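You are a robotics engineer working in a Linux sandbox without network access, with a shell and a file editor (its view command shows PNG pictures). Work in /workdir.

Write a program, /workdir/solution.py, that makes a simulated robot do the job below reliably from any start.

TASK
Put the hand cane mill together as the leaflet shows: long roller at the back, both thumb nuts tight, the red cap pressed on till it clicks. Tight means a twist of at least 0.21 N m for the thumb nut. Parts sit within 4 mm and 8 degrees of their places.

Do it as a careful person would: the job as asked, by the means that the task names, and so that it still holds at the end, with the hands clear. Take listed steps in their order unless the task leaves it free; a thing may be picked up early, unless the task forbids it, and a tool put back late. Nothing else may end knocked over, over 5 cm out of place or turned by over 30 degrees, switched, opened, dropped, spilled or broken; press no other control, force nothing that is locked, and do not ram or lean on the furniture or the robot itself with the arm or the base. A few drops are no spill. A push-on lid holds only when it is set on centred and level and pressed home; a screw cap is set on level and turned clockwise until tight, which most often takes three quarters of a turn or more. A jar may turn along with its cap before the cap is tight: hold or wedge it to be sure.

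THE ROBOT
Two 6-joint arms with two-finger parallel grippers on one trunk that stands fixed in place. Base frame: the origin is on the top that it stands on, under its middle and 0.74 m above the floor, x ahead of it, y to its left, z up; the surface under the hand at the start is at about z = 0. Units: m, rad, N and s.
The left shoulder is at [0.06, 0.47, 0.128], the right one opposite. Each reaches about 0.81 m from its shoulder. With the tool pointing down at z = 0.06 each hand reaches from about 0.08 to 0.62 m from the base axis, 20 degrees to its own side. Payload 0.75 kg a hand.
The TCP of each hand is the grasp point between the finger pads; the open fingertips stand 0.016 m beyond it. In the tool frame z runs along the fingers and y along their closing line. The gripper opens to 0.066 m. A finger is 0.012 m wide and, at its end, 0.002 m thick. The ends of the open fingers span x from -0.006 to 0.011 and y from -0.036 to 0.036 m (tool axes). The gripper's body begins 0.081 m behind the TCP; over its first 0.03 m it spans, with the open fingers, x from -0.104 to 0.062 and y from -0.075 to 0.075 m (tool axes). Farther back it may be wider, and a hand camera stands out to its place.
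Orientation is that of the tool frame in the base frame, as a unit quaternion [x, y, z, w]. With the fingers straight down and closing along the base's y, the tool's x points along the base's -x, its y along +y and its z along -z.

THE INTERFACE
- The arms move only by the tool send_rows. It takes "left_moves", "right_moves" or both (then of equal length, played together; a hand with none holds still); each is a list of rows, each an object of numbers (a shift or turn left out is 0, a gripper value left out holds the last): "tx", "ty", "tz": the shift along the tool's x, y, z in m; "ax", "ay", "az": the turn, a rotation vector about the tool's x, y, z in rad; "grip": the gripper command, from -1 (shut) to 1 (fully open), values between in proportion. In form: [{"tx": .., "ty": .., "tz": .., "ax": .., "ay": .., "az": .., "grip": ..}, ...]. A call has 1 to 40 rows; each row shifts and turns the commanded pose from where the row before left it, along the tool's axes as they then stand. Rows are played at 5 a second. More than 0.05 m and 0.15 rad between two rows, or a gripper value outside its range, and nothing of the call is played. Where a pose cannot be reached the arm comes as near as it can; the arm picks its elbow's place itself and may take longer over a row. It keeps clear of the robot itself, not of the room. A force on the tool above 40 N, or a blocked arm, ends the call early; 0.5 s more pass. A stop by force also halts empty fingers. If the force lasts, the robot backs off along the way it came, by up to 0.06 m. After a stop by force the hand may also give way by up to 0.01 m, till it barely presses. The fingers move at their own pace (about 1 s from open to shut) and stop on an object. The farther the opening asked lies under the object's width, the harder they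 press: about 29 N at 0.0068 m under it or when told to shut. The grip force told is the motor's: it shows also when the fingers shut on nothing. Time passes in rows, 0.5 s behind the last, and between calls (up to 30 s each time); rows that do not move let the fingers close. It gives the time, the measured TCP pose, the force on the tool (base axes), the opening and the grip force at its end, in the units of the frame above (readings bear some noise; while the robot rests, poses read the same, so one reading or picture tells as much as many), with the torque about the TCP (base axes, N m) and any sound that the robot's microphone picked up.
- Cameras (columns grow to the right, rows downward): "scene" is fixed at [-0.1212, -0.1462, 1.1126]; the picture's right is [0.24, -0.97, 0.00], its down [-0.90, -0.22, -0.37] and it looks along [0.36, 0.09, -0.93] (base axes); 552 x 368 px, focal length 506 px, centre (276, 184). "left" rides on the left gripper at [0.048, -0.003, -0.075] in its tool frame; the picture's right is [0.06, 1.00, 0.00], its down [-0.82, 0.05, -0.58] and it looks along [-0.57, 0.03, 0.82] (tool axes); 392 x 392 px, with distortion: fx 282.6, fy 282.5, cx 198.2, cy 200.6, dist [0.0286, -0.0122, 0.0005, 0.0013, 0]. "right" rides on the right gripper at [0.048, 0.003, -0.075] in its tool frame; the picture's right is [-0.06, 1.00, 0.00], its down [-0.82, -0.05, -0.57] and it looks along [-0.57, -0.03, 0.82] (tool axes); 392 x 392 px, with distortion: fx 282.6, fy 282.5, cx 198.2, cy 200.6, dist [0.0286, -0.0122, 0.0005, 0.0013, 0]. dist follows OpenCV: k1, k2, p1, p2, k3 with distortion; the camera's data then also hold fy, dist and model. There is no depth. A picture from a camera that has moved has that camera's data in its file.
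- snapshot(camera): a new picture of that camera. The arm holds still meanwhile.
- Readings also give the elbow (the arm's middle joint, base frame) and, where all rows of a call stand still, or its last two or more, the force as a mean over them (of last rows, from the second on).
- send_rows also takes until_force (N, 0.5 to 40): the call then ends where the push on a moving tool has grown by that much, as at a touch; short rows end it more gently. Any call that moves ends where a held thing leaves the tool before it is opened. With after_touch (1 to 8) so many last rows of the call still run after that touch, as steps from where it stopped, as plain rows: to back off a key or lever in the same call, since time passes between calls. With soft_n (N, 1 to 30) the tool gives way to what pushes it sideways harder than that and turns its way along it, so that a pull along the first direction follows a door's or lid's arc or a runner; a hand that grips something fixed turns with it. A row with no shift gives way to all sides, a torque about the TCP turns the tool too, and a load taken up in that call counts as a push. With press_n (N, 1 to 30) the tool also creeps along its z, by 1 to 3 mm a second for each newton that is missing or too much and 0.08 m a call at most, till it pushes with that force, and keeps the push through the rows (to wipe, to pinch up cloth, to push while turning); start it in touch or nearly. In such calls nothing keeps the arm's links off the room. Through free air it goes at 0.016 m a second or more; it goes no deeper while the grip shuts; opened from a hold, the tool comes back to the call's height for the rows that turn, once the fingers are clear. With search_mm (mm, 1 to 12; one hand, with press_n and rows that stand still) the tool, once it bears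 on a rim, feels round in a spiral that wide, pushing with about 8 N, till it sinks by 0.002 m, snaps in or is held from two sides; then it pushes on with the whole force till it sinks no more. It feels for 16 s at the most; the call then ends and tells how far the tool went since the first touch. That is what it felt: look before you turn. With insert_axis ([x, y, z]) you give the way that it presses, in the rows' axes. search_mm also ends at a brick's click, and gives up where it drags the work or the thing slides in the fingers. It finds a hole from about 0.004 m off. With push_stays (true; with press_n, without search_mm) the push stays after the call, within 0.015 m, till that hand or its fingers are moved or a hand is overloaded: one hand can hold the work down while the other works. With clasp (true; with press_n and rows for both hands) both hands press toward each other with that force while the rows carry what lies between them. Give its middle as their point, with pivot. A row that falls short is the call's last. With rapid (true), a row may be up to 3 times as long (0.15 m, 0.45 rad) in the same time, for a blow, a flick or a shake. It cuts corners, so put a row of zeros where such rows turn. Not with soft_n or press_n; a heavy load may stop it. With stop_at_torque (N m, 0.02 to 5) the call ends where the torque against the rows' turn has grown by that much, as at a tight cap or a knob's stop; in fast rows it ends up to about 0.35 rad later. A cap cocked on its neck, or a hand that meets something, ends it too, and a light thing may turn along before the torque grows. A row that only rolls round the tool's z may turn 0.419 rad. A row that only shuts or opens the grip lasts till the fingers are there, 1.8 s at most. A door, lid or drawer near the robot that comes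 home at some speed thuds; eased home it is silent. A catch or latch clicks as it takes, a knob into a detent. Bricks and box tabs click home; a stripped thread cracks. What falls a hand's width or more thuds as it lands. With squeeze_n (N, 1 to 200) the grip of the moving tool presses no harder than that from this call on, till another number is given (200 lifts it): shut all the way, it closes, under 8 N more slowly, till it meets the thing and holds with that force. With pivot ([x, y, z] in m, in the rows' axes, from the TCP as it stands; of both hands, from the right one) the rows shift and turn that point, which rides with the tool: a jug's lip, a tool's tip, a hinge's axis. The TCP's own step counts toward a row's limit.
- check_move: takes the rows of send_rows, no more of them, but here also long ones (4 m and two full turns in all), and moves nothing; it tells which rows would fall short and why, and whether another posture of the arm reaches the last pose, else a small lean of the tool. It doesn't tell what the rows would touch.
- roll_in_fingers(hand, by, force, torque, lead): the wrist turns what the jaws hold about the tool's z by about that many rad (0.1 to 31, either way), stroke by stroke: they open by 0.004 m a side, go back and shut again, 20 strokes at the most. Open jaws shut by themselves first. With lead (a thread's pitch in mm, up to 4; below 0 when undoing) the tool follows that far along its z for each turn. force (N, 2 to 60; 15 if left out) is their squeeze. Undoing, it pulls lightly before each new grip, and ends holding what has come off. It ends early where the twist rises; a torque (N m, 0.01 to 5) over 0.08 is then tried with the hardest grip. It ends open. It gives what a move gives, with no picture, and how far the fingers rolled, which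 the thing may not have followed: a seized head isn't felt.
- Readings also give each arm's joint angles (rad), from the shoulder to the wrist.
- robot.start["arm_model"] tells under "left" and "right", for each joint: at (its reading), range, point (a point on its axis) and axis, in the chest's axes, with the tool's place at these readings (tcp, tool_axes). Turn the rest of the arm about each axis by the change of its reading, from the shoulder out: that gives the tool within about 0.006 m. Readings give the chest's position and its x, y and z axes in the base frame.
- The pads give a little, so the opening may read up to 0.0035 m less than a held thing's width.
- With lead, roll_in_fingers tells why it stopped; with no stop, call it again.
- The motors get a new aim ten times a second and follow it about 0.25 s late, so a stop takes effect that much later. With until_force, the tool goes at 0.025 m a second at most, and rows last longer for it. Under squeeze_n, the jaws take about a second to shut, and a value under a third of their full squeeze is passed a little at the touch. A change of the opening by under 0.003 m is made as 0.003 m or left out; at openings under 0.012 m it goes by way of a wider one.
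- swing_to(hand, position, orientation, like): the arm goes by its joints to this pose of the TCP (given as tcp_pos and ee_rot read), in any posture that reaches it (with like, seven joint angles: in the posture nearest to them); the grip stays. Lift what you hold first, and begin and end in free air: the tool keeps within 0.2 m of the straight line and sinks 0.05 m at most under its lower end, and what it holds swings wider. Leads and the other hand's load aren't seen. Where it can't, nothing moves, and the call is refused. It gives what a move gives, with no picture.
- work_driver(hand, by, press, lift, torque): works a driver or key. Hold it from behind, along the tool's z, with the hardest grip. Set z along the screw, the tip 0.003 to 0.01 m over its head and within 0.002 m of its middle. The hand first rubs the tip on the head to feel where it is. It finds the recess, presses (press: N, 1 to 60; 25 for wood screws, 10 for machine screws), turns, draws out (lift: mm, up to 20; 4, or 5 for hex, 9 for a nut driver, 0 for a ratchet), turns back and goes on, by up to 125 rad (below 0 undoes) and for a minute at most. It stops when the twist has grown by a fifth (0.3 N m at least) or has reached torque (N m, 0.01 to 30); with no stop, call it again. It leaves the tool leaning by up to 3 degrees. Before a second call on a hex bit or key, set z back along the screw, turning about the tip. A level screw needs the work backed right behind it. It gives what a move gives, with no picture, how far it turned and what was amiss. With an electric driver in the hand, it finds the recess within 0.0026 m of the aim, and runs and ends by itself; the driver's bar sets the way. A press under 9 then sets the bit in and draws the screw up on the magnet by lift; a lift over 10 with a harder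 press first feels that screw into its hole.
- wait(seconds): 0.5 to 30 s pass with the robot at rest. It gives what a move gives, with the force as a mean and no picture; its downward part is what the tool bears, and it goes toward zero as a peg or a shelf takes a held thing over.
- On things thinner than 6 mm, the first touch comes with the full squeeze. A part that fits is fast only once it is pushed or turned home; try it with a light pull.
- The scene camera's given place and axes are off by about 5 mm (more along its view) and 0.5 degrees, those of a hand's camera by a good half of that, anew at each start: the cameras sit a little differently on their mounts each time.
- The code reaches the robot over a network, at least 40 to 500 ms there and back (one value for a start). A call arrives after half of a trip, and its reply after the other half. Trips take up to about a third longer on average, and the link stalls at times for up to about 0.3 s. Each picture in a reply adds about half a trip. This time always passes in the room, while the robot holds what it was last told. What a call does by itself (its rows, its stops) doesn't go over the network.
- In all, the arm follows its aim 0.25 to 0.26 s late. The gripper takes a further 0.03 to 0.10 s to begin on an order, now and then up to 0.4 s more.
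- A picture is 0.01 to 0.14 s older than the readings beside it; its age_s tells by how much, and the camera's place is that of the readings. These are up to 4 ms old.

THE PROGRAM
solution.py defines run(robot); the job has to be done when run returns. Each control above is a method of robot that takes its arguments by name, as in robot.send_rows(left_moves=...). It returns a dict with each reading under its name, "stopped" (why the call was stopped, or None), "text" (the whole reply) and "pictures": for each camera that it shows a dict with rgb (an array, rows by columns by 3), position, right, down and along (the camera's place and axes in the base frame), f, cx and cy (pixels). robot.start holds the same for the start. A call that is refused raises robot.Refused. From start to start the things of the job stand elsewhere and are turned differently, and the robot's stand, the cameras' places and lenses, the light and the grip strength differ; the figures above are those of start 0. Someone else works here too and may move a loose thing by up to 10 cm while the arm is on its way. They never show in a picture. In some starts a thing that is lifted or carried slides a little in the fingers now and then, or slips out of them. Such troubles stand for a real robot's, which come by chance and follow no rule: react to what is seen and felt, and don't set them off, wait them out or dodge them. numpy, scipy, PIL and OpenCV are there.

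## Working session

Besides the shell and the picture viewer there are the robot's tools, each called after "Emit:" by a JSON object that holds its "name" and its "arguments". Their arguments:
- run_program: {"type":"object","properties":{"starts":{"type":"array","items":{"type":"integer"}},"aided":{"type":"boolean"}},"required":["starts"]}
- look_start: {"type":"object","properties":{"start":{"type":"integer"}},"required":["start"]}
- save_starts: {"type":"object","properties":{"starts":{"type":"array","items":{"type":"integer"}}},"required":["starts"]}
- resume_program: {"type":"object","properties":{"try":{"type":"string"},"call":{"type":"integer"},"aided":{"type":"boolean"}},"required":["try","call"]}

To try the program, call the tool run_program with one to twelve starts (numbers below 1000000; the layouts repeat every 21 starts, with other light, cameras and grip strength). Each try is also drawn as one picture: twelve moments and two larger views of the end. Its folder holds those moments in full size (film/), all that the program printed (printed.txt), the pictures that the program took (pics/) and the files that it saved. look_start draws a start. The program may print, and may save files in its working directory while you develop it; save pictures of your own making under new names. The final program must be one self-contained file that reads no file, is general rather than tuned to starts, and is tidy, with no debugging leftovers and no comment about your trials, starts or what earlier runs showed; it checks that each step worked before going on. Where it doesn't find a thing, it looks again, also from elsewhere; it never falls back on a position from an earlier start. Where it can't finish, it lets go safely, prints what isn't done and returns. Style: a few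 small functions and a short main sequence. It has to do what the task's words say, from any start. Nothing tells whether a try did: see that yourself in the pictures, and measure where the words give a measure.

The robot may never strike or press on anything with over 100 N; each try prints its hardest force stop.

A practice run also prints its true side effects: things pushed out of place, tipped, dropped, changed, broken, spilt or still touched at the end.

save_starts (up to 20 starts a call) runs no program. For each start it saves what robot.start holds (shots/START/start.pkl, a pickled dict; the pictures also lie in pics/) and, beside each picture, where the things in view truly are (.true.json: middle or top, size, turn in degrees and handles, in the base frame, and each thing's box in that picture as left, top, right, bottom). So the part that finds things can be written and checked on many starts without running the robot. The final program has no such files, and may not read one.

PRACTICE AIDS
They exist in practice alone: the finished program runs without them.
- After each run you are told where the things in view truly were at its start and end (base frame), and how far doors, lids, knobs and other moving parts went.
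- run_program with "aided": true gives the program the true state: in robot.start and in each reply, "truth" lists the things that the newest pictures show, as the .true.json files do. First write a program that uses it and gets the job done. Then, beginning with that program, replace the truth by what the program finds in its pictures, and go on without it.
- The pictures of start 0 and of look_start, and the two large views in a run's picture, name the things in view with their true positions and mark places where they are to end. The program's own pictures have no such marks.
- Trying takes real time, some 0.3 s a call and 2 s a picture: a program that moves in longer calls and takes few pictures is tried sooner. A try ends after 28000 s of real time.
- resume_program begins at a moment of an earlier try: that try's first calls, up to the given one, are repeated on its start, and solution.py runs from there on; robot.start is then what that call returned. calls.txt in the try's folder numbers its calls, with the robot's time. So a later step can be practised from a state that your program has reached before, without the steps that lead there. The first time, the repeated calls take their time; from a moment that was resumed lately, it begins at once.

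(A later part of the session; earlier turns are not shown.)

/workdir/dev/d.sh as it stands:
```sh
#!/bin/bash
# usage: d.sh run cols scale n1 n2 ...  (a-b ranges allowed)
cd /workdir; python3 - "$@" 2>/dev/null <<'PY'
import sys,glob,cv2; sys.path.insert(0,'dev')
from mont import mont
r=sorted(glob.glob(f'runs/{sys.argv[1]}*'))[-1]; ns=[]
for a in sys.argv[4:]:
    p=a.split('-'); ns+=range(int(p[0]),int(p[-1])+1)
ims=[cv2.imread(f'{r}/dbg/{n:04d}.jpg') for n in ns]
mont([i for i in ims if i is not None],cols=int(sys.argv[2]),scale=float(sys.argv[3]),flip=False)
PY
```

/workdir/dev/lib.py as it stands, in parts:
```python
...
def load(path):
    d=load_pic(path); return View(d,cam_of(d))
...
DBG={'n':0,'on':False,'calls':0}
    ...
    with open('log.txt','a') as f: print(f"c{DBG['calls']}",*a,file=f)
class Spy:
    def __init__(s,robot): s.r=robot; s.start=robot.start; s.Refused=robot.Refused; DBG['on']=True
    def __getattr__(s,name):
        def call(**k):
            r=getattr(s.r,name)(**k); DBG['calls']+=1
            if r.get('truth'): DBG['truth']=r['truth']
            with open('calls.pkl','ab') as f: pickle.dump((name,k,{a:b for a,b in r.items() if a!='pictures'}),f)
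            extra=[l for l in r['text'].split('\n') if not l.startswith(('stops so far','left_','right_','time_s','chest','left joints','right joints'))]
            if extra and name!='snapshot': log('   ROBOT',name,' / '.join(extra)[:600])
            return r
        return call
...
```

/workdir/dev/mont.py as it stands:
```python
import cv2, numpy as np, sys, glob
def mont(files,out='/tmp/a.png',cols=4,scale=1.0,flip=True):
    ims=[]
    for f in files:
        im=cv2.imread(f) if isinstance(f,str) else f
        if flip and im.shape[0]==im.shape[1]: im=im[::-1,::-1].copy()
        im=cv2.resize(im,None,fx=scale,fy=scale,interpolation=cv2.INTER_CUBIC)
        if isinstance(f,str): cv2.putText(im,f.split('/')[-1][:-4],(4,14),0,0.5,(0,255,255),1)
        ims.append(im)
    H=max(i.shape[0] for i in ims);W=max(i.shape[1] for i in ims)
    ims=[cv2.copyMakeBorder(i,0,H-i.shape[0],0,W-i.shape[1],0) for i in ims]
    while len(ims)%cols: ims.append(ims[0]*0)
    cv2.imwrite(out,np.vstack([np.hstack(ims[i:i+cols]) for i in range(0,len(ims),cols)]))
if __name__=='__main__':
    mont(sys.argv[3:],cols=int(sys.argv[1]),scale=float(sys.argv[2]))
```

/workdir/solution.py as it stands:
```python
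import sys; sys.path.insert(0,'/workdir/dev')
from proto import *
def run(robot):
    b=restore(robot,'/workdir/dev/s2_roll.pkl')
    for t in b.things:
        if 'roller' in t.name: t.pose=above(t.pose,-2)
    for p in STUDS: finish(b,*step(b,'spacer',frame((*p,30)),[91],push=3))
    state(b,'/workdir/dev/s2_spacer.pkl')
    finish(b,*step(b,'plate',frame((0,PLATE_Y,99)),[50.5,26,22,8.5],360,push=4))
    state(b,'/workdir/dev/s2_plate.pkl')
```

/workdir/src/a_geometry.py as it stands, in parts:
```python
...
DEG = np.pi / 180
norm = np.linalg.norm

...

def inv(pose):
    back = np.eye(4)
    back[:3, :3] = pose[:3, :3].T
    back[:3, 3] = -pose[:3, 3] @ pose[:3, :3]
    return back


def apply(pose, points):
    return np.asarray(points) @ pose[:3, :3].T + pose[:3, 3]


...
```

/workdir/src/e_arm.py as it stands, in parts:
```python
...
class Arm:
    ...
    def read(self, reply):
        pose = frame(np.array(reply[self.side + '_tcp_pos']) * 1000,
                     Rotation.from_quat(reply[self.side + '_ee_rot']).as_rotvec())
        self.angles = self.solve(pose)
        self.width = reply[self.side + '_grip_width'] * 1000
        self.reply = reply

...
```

```bash
cd /workdir; ls runs | tail -3; grep '#' runs/021_start2/log.txt | tr -s ' ' | cut -c1-110 | sed -n '4,26p'; dev/d.sh 021 4 0.55 5-8 13-16 21-24
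```

```text
019_start2
020_start2
021_start2
c14 #4 fit spacer q0.75 n171 d [ 0.13 -0.31 0.2 ] [-0.15 -0.08 -0.17]
c16 #5 fit ? q0.33 n316 d [ 1.49 0.04 -1.29] [0.2 0.17 0.46]
c16 #6 fit spacer q0.79 n170 d [ 0.18 -0. -0.04] [ 0.17 -0.14 -0.15]
c36 #7 fit ? q0.07 n273 d [ 2.05 -0.81 -0.22] [0.03 0.09 0.09]
c36 #8 fit spacer q0.76 n172 d [-0.48 0.6 0.36] [ 0.87 -0.09 -0.22]
c55 #9 fit ? q0.06 n264 d [ 1.47 -0.9 -0.1 ] [-0.05 0.05 0.03]
c55 #10 fit spacer q0.70 n177 d [-2.89 2.71 0.86] [ 4.14 0.24 -0.15]
c74 #11 fit ? q0.06 n262 d [ 1.87 -0.89 -0.25] [-0.19 -0.01 0.05]
c74 #12 fit spacer q0.66 n179 d [-4.18 4.04 0.8 ] [ 5.74 0.22 -0.09]
c91 #13 fit ? q0.07 n255 d [ 0.31 -0.34 -0.1 ] [-0.06 0.05 -0.06]
c91 #14 fit spacer q0.30 n173 d [-0.92 2.45 -0.36] [ 2.36 -1.02 -0.01]
c91 #15 fit spacer q0.61 n182 d [-0.95 1.18 -1.68] [ 0.38 -0.31 -0.29]
c91 #16 fit spacer q0.61 n182 d [-5.71 6.33 -1.47] [ 8.15 -0.41 0.24]
c91 #17 fit spacer q0.63 n177 d [ 2.08 -2.64 4.19] [-1.28 0.26 0.36]
c91 #18 fit spacer q0.39 n171 d [-5.33 7.81 -4.46] [11.96 -0.95 1. ]
c91 #19 fit spacer q0.55 n175 d [ 6.5 -7.3 3.12] [-7.49 0.06 0.13]
c91 #20 fit spacer q0.08 n81 d [-0.93 1.05 -1.13] [-2.44 -0.01 0.03]
c91 #21 fit spacer q0.26 n180 d [ 5.28 -4.18 -0.66] [-5.1 -1.14 -1.36]
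c111 #22 fit ? q0.14 n292 d [ 1.43 -0.68 -0.01] [-0.15 0.09 -0.09]
c114 #23 fit spacer q0.88 n118 d [-2.73 -0.2 0.63] [ 0.53 -0.41 -1.04]
c117 #24 fit spacer q0.78 n161 d [ 0.03 -0.21 0.22] [-0.06 -0.23 0.06]
c119 #25 fit spacer q0.53 n199 d [ 0.47 -0.23 0.13] [-0.17 -0.17 0.13]
c124 #26 fit spacer q0.62 n176 d [ 0.3 0.21 -0.49] [ 0.25 -0.52 -0.58]
```

View /tmp/a.png

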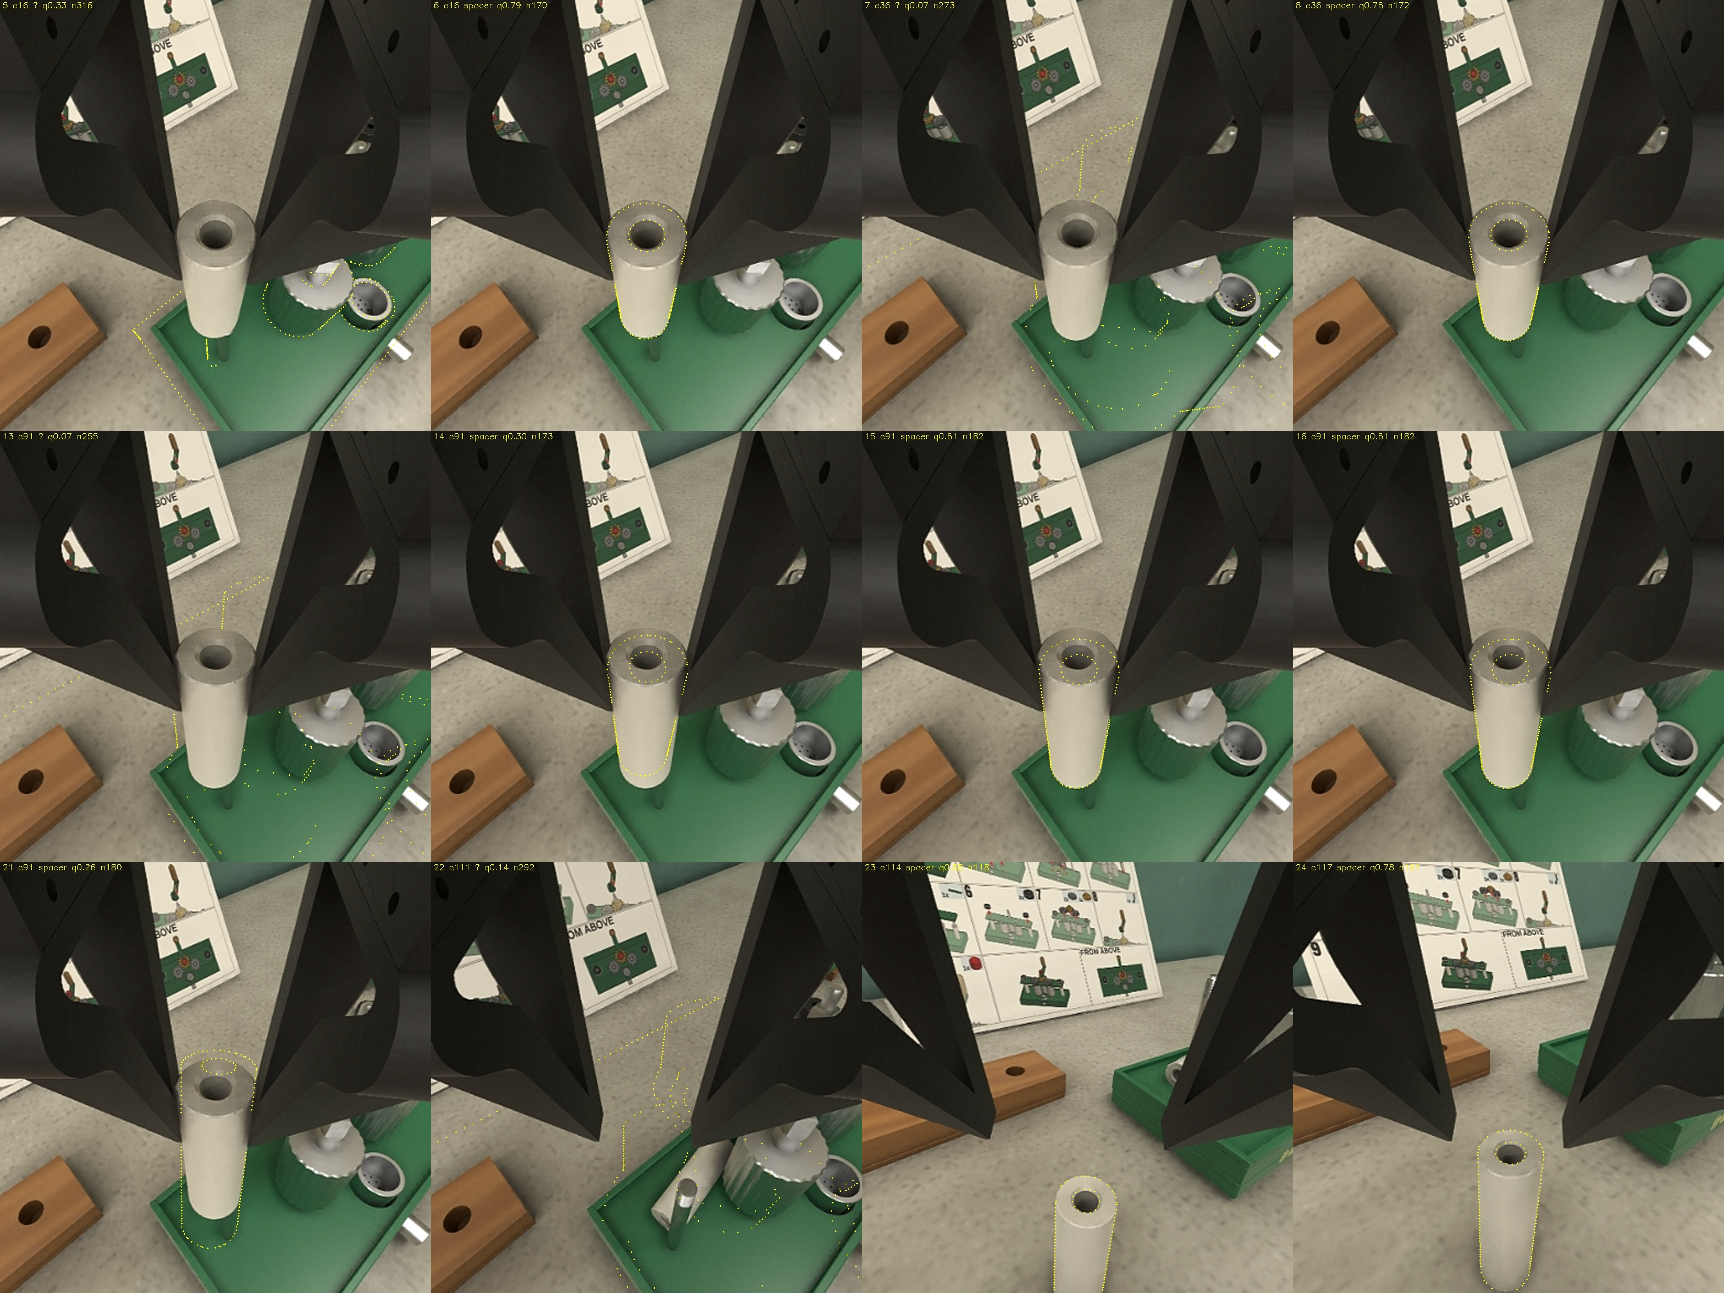

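```bash
cd /workdir; python3 - <<'E'
import pickle,numpy as np
for n in ('s2_bush','s2_roll','s2_spacer'):
    A,T=pickle.load(open(f'dev/{n}.pkl','rb')); p=[p for k,p,f in T if k=='foot'][0]; print(n,np.linalg.svd(p[:3,:3])[1]-1)
s=open('src/a_geometry.py').read()
i=s.index('def inv(pose)'); j=s.index('def apply')
s=s[:i]+s[j:]
s=s.replace('norm = np.linalg.norm','inv, norm = np.linalg.inv, np.linalg.norm')
open('src/a_geometry.py','w').write(s)
s=open('dev/lib.py').read()
s=s.replace("            r=getattr(s.r,name)(**k); DBG['calls']+=1","            t0=time.time(); r=getattr(s.r,name)(**k); DBG['calls']+=1; e=TIMES.setdefault(name,[0,0]); e[0]+=1; e[1]+=time.time()-t0")
s=s.replace("class Spy:","TIMES={}; T0=time.time()\ndef times(): print('wall',round(time.time()-T0),'cpu',round(time.process_time()),{k:(n,round(t)) for k,(n,t) in TIMES.items()})\nclass Spy:")
open('dev/lib.py','w').write(s)
E
cat > dev/an21.py <<'E'
from lib import *
def loadall(p):
    out=[]
    with open(p,'rb') as f:
        while True:
            try: out.append(pickle.load(f))
            except EOFError: return out
if __name__=='__main__':
  M=loadall('/workdir/runs/021_start2/moves.pkl')
  for m in [m for m in M if m['held']=='spacer'][3:45]:
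    print(m['call'],int(m['free']),'want',((m['goal']-m['a0'])*1000).round(0).astype(int),'got',((m['a']-m['a0'])*1000).round(0).astype(int),'lead',((m['aim']-m['a'])*1000).round(0).astype(int))
E
cd dev; python3 an21.py | tr -s ' '
```

```text
s2_bush [4.63697414e-09 3.89927801e-09 3.23153948e-10]
s2_roll [0.00824808 0.00693168 0.00057313]
s2_spacer [0.09456254 0.07894689 0.00632444]
17 1 want [ 9 -18 56 -4 -48 3] got [ 5 -21 61 -5 -51 1] lead [ 13 -30 -3 -6 2 3]
18 1 want [ 5 3 -5 1 3 2] got [ 6 1 -3 3 3 2] lead [ 9 -7 -18 -1 9 2]
19 1 want [-2 2 -2 -3 0 0] got [ 0 3 -2 -10 0 1] lead [ 4 -9 -17 0 9 1]
20 0 want [ -7 1 10 7 -12 -7] got [ -6 4 6 8 -10 -9] lead [ 3 -11 3 3 -2 -1]
21 0 want [ -1 -2 11 0 -10 3] got [ -2 -9 11 3 -15 1] lead [ 5 -26 -1 0 5 3]
22 0 want [ 1 7 7 -3 -3 1] got [ 3 1 -1 -5 -1 4] lead [ 7 -1 6 -3 -2 -1]
23 0 want [ -3 10 -29 1 30 -3] got [ -4 12 -32 5 35 -5] lead [ 6 -10 -14 0 4 -1]
24 1 want [ 7 -12 18 -4 -9 8] got [ 5 -12 18 -1 -12 4] lead [ 11 -32 -1 -7 2 6]
25 1 want [ 2 0 0 -2 2 4] got [ 1 -2 0 -4 4 0] lead [ 11 -30 0 -4 8 8]
26 1 want [ 1 2 1 2 -2 4] got [ 5 4 3 1 -5 4] lead [ 7 -11 -3 4 3 5]
27 0 want [ -1 0 12 1 -14 2] got [ -2 1 6 5 -12 8] lead [ 4 -12 4 0 -1 -1]
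28 0 want [ 0 -1 13 -4 -10 -6] got [ -1 -6 8 -2 -9 -11] lead [ 6 -27 3 -6 0 4]
29 0 want [ 0 8 -26 -2 27 3] got [ 0 9 -27 -9 28 10] lead [ 7 -10 -16 3 9 -1]
30 1 want [ 0 -8 12 8 -5 -7] got [ 0 -9 9 6 -5 -3] lead [ 7 -31 1 5 1 -4]
31 1 want [ 0 2 3 2 0 -3] got [ 1 1 5 1 -3 -4] lead [ 6 -8 -2 5 4 -1]
32 0 want [-2 3 7 1 -8 0] got [-1 5 5 0 -9 -2] lead [ 3 -9 1 5 2 0]
33 0 want [-1 0 9 1 -7 1] got [-1 -1 4 2 -6 5] lead [ 5 -8 4 3 0 0]
34 0 want [ 1 3 12 -1 -9 -4] got [ 1 -6 8 -1 -12 -7] lead [ 9 0 3 -4 3 1]
35 0 want [ -1 13 -32 -1 34 2] got [ -5 13 -32 -1 35 2] lead [ 8 -8 -18 -4 10 5]
37 1 want [ 5 -21 29 1 -20 1] got [ 1 -19 24 6 -16 0] lead [ 13 -33 3 -1 -3 5]
38 0 want [ 2 0 11 -5 -12 -1] got [ 2 1 13 -9 -14 -7] lead [11 -9 -1 -2 0 4]
39 0 want [ 1 1 5 4 -7 6] got [ 0 0 2 2 -6 7] lead [12 -8 4 4 -2 3]
40 0 want [ 2 2 10 2 -9 -1] got [ 0 -4 5 1 -10 -2] lead [12 -3 5 3 0 -1]
41 0 want [ -3 9 -27 1 30 -3] got [ -4 10 -24 4 27 -3] lead [ 7 -9 -19 -1 11 -1]
42 1 want [ 6 -6 7 -4 -1 5] got [ 0 -12 15 -1 -8 -2] lead [ 16 -27 -7 -8 6 11]
43 1 want [ 5 5 -7 -2 7 7] got [ 8 2 -2 -11 0 11] lead [ 10 -4 -24 1 19 2]
44 1 want [-2 3 -6 8 7 -5] got [ 0 6 -7 10 7 -1] lead [ 5 -8 -20 2 14 -4]
45 0 want [ 1 0 11 -2 -13 0] got [ 3 0 9 -8 -12 -6] lead [ 9 -8 -3 1 4 1]
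46 0 want [-1 1 9 6 -9 6] got [ -4 -2 4 6 -12 4] lead [ 8 -3 0 3 8 6]
47 0 want [ -1 9 -27 -1 29 0] got [ -4 10 -22 1 23 -7] lead [ 9 -7 -26 -6 21 4]
48 1 want [ 6 -10 9 -2 1 9] got [ 7 -13 13 -5 3 8] lead [ 9 -27 -8 -1 12 5]
49 1 want [-1 3 -4 3 -2 1] got [ 0 5 -3 5 -6 0] lead [ 5 -7 -23 3 8 5]
50 1 want [-1 -2 -1 -2 4 1] got [ 0 -3 -2 -5 4 6] lead [ 4 -29 -21 0 15 0]
51 0 want [-3 3 8 3 -9 -7] got [ -3 2 11 9 -15 -5] lead [ 6 -5 -10 0 13 -5]
52 0 want [ 1 2 3 -6 -2 -2] got [ 4 1 0 -6 -2 -4] lead [ 6 -5 -2 -2 6 -1]
53 0 want [-3 2 11 1 -8 2] got [-4 -1 0 6 -5 1] lead [ 6 -3 4 0 3 4]
54 0 want [ 3 9 -27 -5 29 4] got [ 4 12 -26 -8 25 7] lead [ 9 -9 -23 0 19 0]
56 1 want [-11 -56 71 14 -72 -13] got [ -7 -51 70 17 -76 -15] lead [ 1 -34 -4 2 10 -2]
57 1 want [-4 -5 1 -3 4 2] got [-3 -8 9 -8 -3 5] lead [ 3 -28 -13 1 24 0]
58 1 want [-1 3 -8 5 7 -3] got [ 0 4 -7 5 5 -1] lead [ 2 -8 -26 6 21 -6]
59 0 want [ -1 1 11 0 -12 -3] got [-1 5 3 6 -9 -3] lead [ 3 -11 -1 -1 9 -5]
60 0 want [ 0 -3 15 -6 -11 0] got [ 1 -7 10 -7 -15 -2] lead [ 2 -26 -5 -1 15 -3]
```

```bash
cd /workdir && ls && wc -l src/*.py dev/*.py solution.py && cat src/a_geometry.py src/b_shapes.py src/c_parts.py
```

```text
dev
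pics
runs
shots
solution.py
src
start0
    70 src/a_geometry.py
   156 src/b_shapes.py
    58 src/c_parts.py
   115 src/d_vision.py
   155 src/e_arm.py
   145 src/f_bench.py
    61 src/g_plan.py
   145 src/h_hands.py
    13 dev/an1.py
    23 dev/an10.py
    17 dev/an11.py
    14 dev/an12.py
    10 dev/an13.py
    19 dev/an14.py
    23 dev/an15.py
    26 dev/an2.py
    37 dev/an20.py
    11 dev/an21.py
    31 dev/an3.py
    23 dev/an4.py
    15 dev/an5.py
    34 dev/an6.py
    21 dev/an7.py
    30 dev/an8.py
    45 dev/an9.py
    47 dev/base.py
    43 dev/dims.py
    41 dev/footcal.py
    17 dev/footcal2.py
    16 dev/footcal3.py
    32 dev/kin.py
    21 dev/lay.py
    73 dev/lib.py
    23 dev/m1.py
    26 dev/m2.py
    22 dev/m3.py
    34 dev/meas.py
    15 dev/mont.py
    21 dev/plantest.py
    16 dev/plot.py
    48 dev/proto.py
    14 dev/t1.py
   250 dev/vis.py
    10 solution.py
  2066 total
"""Puts the hand cane mill together. Lengths are in mm, angles in rad, poses are 4 x 4 matrices."""
import copy
import itertools
from collections import namedtuple
from functools import cached_property, lru_cache

import cv2
import numpy as np
from scipy.optimize import least_squares
from scipy.spatial import ConvexHull
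from scipy.spatial.transform import Rotation

DEG = np.pi / 180
inv, norm = np.linalg.inv, np.linalg.norm


class Trouble(Exception):
    """A step did not go as planned."""


# ---------------------------------------------------------------- poses

def frame(shift=(0, 0, 0), turn=(0, 0, 0)):
    pose = np.eye(4)
    pose[:3, :3] = cv2.Rodrigues(np.array(turn, float))[0]
    pose[:3, 3] = shift
    return pose


def spin(angle, at=(0, 0, 0)):
    return frame(at, (0, 0, angle))


def above(pose, height):
    return frame((0, 0, height)) @ pose


def apply(pose, points):
    return np.asarray(points) @ pose[:3, :3].T + pose[:3, 3]


def nudge(step):
    return frame(step[:3], step[3:])


def gap(a, b):
    """The shift and turn, in a's axes, that lead from pose a to pose b."""
    step = inv(a) @ b
    return np.r_[step[:3, 3], Rotation.from_matrix(step[:3, :3]).as_rotvec()]


def wrap(angle, period=2 * np.pi):
    return (angle + period / 2) % period - period / 2


def yaw_of(pose):
    return np.arctan2(pose[1, 0] - pose[0, 1], pose[0, 0] + pose[1, 1])


def tilt_of(pose):
    return np.arccos(np.clip(pose[2, 2], -1, 1))


def unit(vectors):
    return vectors / (norm(vectors, axis=-1, keepdims=True) + 1e-12)


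def tool_axes(heading, lean):
    """Fingers down, leaning toward the heading, closing across it; the camera is on the rear side."""
    return spin(heading) @ frame(turn=(0, np.pi - lean, 0))


# ---------------------------------------------------------------- shapes

ANY, DARK, LIGHT, GREEN, BRASS, RED, UNSEEN = range(7)
COLOUR_STEPS = np.array([[0, 0, 0], [-.58, -.58, -.58], [.58, .58, .58], [-1, 1.2, -.2], [.8, .4, -1.2],
                         [1.2, -.8, -.4]], np.float32)


def bounds(points):
    middle = (points.min(0) + points.max(0)) / 2
    return middle, norm(points - middle, axis=1).max()


class Solid:
    """A convex body. Its cue tells how its colour differs from what lies behind it."""

    def __init__(self, points, cue=ANY):
        self.points, self.cue = np.array(points, float), cue
        hull = ConvexHull(self.points)
        self.planes = np.unique(hull.equations.round(5), axis=0)
        faces, edges = hull.equations[:, :3], []
        for i, k in itertools.product(range(len(faces)), range(3)):
            j = hull.neighbors[i, k]
            if j > i and faces[i] @ faces[j] < 0.9999:
                a, b = self.points[np.delete(hull.simplices[i], k)]
                forward = np.cross(faces[i], faces[j]) @ (b - a) > 0
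                edges.append([a, b, faces[i], faces[j]] if forward else [b, a, faces[i], faces[j]])
        self.edges = np.array(edges)
        self.middle, self.radius = bounds(self.points)

    def moved(self, pose):
        twin = copy.copy(self)
        twin.points, twin.middle, twin.planes = apply(pose, self.points), apply(pose, self.middle), self.planes @ inv(pose)
        twin.edges = self.edges @ pose[:3, :3].T + np.outer([1, 1, 0, 0], pose[:3, 3])
        return twin

    def contour(self, eye):
        """The edges that bound the body as seen from the eye, all running the same way round."""
        front = ((eye - self.edges[:, :1]) * self.edges[:, 2:]).sum(2) > 0
        return np.concatenate([self.edges[front[:, 0] & ~front[:, 1], :2],
                               self.edges[front[:, 1] & ~front[:, 0], 1::-1]])

    def hides(self, eye, points, pad):
        rate = (points - eye) @ self.planes[:, :3].T + 1e-9
        cross = (pad - self.planes @ np.r_[eye, 1]) / rate
        return np.where(rate < 0, cross, 0).max(1).clip(0) < np.where(rate > 0, cross, 1).min(1).clip(None, 1)

    def distance(self, points):
        return (points @ self.planes[:, :3].T + self.planes[:, 3]).max(1)


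class Shape:
    """Solids, with marks on them (closed lines such as the mouths of holes) and skins that only give contours."""

    def __init__(self, *solids, marks=(), skins=()):
        self.solids, self.marks, self.skins = solids, marks, skins
        self.drawn = [solid for solid in (*solids, *skins) if solid.cue != UNSEEN]
        self.points = np.vstack([solid.points for solid in solids])
        self.middle, self.radius = bounds(self.points)
        self.height = self.points[:, 2].max()

    @cached_property
    def cloud(self):
        """Points along all edges, a few millimetres apart."""
        points = np.vstack([np.linspace(a, b, int(norm(b - a) / 4) + 2)
                            for solid in self.solids for a, b in solid.edges[:, :2]])
        return points[np.unique(np.round(points / 3), axis=0, return_index=True)[1]]

    def hides(self, eye, points, pad):
        hidden, rays = np.zeros(len(points), bool), unit(points - eye)
        for solid in self.solids:
            ahead = solid.middle - eye
            near = ~hidden & (ahead @ ahead - (rays @ ahead) ** 2 < (solid.radius + 1) ** 2)
            if near.any():
                hidden[near] = solid.hides(eye, points[near], pad)
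        return hidden

    def distance(self, points):
        return np.min([solid.distance(points) for solid in self.solids], 0)

    def outline(self, eye, step):
        """Points on the edges that show from the eye, with their directions and cues."""
        lines = [(solid.contour(eye), solid.cue) for solid in self.drawn]
        solid_count = sum(len(ends) for ends, _ in lines)
        lines += [(np.stack([loop, np.roll(loop, -1, 0)], 1), cue) for loop, cue in self.marks]
        ends = np.concatenate([ends for ends, _ in lines])
        cues = np.concatenate([np.full(len(ends), cue) for ends, cue in lines])
        run = ends[:, 1] - ends[:, 0]
        reached = np.cumsum(norm(run, axis=1))
        marks = np.arange(step / 2, reached[-1], step)
        i = np.searchsorted(reached, marks)
        along = unit(run[i])
        points = ends[i, 1] - along * (reached[i] - marks)[:, None]
        beside = points + 0.2 * unit(np.cross(points - eye, along))
        inner = (i < solid_count) & self.hides(eye, 3 * beside - 2 * eye, 0)
        shown = ~self.hides(eye, np.where((i < solid_count)[:, None], beside, points), -0.1)
        return points[shown], along[shown], np.where(inner, ANY, cues[i])[shown]


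def merged(parts):
    """One shape made of several, given as (shape, pose)."""
    return Shape(*[solid.moved(pose) for shape, pose in parts for solid in shape.solids],
                 marks=[(apply(pose, loop), cue) for shape, pose in parts for loop, cue in shape.marks],
                 skins=[skin.moved(pose) for shape, pose in parts for skin in shape.skins])


def circle(radius, z, x=0, y=0, sides=40):
    angles = np.arange(sides) * 2 * np.pi / sides
    return np.c_[x + radius * np.cos(angles), y + radius * np.sin(angles), np.full(sides, z)]


def square(side, z):
    return np.array([[1, 1, 0], [-1, 1, 0], [-1, -1, 0], [1, -1, 0]]) * side / 2 + [0, 0, z]


def rod(*rings, at=(0, 0), cue=ANY):
    """A round body through rings given as (radius, height)."""
    return Solid(np.vstack([circle(radius, z, *at) for radius, z in rings]), cue)


def box(xs, ys, zs, cue=ANY):
    return Solid(list(itertools.product(xs, ys, zs)), cue)


FINGER = [(-1.7, 8.2, -0.06, 1.65, 16.1), (-14.8, 15.4, 3.6, 17.6, -20), (-26, 21, 6.6, 32, -50), (-16, 16, 9, 38, -81)]


def fingers(width, sections=FINGER):
    """Both fingers, from their cross-sections: the spans in x and y at each z."""
    return [Solid([(x, side * (width / 2 + y), z) for *spans, z in sections
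                   for x, y in itertools.product(spans[:2], spans[2:])], DARK) for side in (-1, 1)]


HAND_BODY = (box((-30, 30), (-75, 75), (-108, -81)), box((30, 62), (-13, 13), (-100, -72)),
             box((-114, -30), (-23, 23), (-142, -98)), box((-42, 25), (-35, 35), (-235, -108)))
UPPER_ARM = Shape(box((-25, 30), (-35, 35), (130, 330)), box((-25, 90), (-45, 45), (265, 335)))
FOREARM = Shape(box((-28, 28), (-40, 40), (0, 320)))


@lru_cache
def hand(width):
    return Shape(*fingers(width), *HAND_BODY)


def clearance(movers, obstacles):
    """The least distance between two sets of (shape, pose), up to 30; the table counts too."""
    least = 30
    for shape, pose in movers:
        corners, back = apply(pose, shape.points), inv(pose)
        least = min(least, corners[:, 2].min() + 8)
        for other, place in obstacles:
            if shape.distance(apply(back @ place, other.middle[None]))[0] < other.radius + least:
                least = min(least, shape.distance(apply(back @ place, other.cloud)).min(),
                            other.distance(apply(inv(place), corners)).min())
    return least


# ---------------------------------------------------------------- the mill's parts

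FLOOR = 30
BEARINGS = [(0, 22.6), (-39.85, -0.45), (39.85, -0.45)]
STUDS = [(-105.3, 11.25), (105.3, 11.25)]
CUP_SEAT = (0, -33)
PLATE_Y = 11.4


def roller(top, *extra):
    return Shape(rod((6.5, 0), (7.5, 1), (7.5, 17)), rod((21.3, 17), (22, 17.7), (22, 73.7), (21.3, 74.4)),
                 rod((7.5, 74.4), (7.5, 86.5)), Solid(np.r_[square(9.9, 86.5), square(9.9, top - 1), square(8, top)]), *extra)


def gear(top):
    flank = [(18, 2.7), (20.5, 2.6), (23, 2.1), (25.9, 0.8)]
    tooth = [(r, -w, 11.8) for r, w in flank] + [(r, w, 11.8) for r, w in flank[::-1]]
    teeth = np.vstack([apply(spin(k * 30 * DEG), tooth) for k in range(12)])
    blades = [box((18, 25.5), (-0.8, 0.8), (0, 11.8), UNSEEN).moved(spin(k * 30 * DEG)) for k in range(12)]
    return Shape(rod((18, 0), (18, 11.8), cue=UNSEEN), rod((13, 11.8), (13, top)), *blades,
                 marks=[(teeth, ANY), (square(10.5, top), DARK)])


SHAPES = {
    'foot': Shape(box((-134.9, 134.9), (-60.9, 60.9), (3.6, FLOOR), UNSEEN),
                  *[box((-134.9, 134.9), (y * 56.2, y * 60.9), (FLOOR, 35), UNSEEN) for y in (-1, 1)],
                  *[box((x * 130.2, x * 134.9), (-60.9, 60.9), (FLOOR, 35), UNSEEN) for x in (-1, 1)],
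                  *[rod((3.9, FLOOR), (3.9, 120), (2.9, 121), at=stud) for stud in STUDS],
                  skins=[box((-134.9, 134.9), (-60.9, 60.9), (3.6, 35), GREEN)],
                  marks=[(circle(11.3, FLOOR, *at), DARK) for at in BEARINGS]
                  + [(circle(17.2, FLOOR, *CUP_SEAT), DARK)]),
    'bush': Shape(rod((10.2, 0), (11, .8), (11, 13.5), cue=BRASS), rod((16, 13.5), (16, 21.9), (15.4, 22.5), cue=BRASS),
                  marks=[(circle(8.6, 22.5), ANY)]),
    'cup': Shape(rod((14, 0), (16, 2), (16, 29.3), (15.3, 30)), marks=[(circle(12.9, 30), DARK)]),
    'short roller': roller(104),
    'long roller': roller(128.5, rod((3.4, 128.5), (3.4, 137), (1.8, 139.3))),
    'spacer': Shape(rod((11, 0), (11, 69), cue=LIGHT), marks=[(circle(5, 69), DARK)]),
    'plate': Shape(box((-123, 123), (-27, 27), (0, 8), GREEN),
                   marks=[(circle(8.1, 8, x, y - PLATE_Y), ANY) for x, y in BEARINGS]
                   + [(circle(4.5, 8, x, y - PLATE_Y), ANY) for x, y in STUDS]),
    'nut': Shape(rod((11, 0), (11, 5), cue=DARK), rod((15.6, 5), (15.6, 16), cue=DARK), marks=[(circle(4.1, 16), DARK)]),
    'gear': gear(15),
    'drive gear': gear(24),
    'crank': Shape(rod((14, 0), (14, 16), cue=GREEN), box((0, 86), (-7.5, 7.5), (0, 6.5), GREEN),
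                   rod((7.3, 6.5), (10.8, 14), (10.8, 58), (7.9, 63), at=(76.5, 0), cue=BRASS),
                   marks=[(square(10.4, 16), DARK)]),
    'cap': Shape(rod((10, 0), (10, 14), (7.5, 17), cue=RED)),
    'rack': Shape(box((-118, 118), (-29, 29), (0, 19), BRASS), marks=[(circle(8.6, 19, x), DARK) for x in (-82, 0, 82)]),
    'leaflet': Shape(Solid([(x, y, z) for x, z in ((0, 0), (100, 285), (200, 0)) for y in (-212, 212)], LIGHT)),
}

# How a part is held: its width there, how far down the fingertips go, the degrees between its flats (0 if round).
Hold = namedtuple('Hold', 'width tips flats')
HOLDS = {'cup': Hold(32, 19, 0), 'bush': Hold(32, 16, 0), 'short roller': Hold(10, 90, 90), 'long roller': Hold(10, 108, 90),
         'spacer': Hold(22, 48, 0), 'plate': Hold(54, 1, 180), 'nut': Hold(32, 6, 0), 'gear': Hold(52, 2.5, 30),
         'drive gear': Hold(26, 14.5, 0), 'crank': Hold(28, 7, 0), 'cap': Hold(20, 4, 0)}
```

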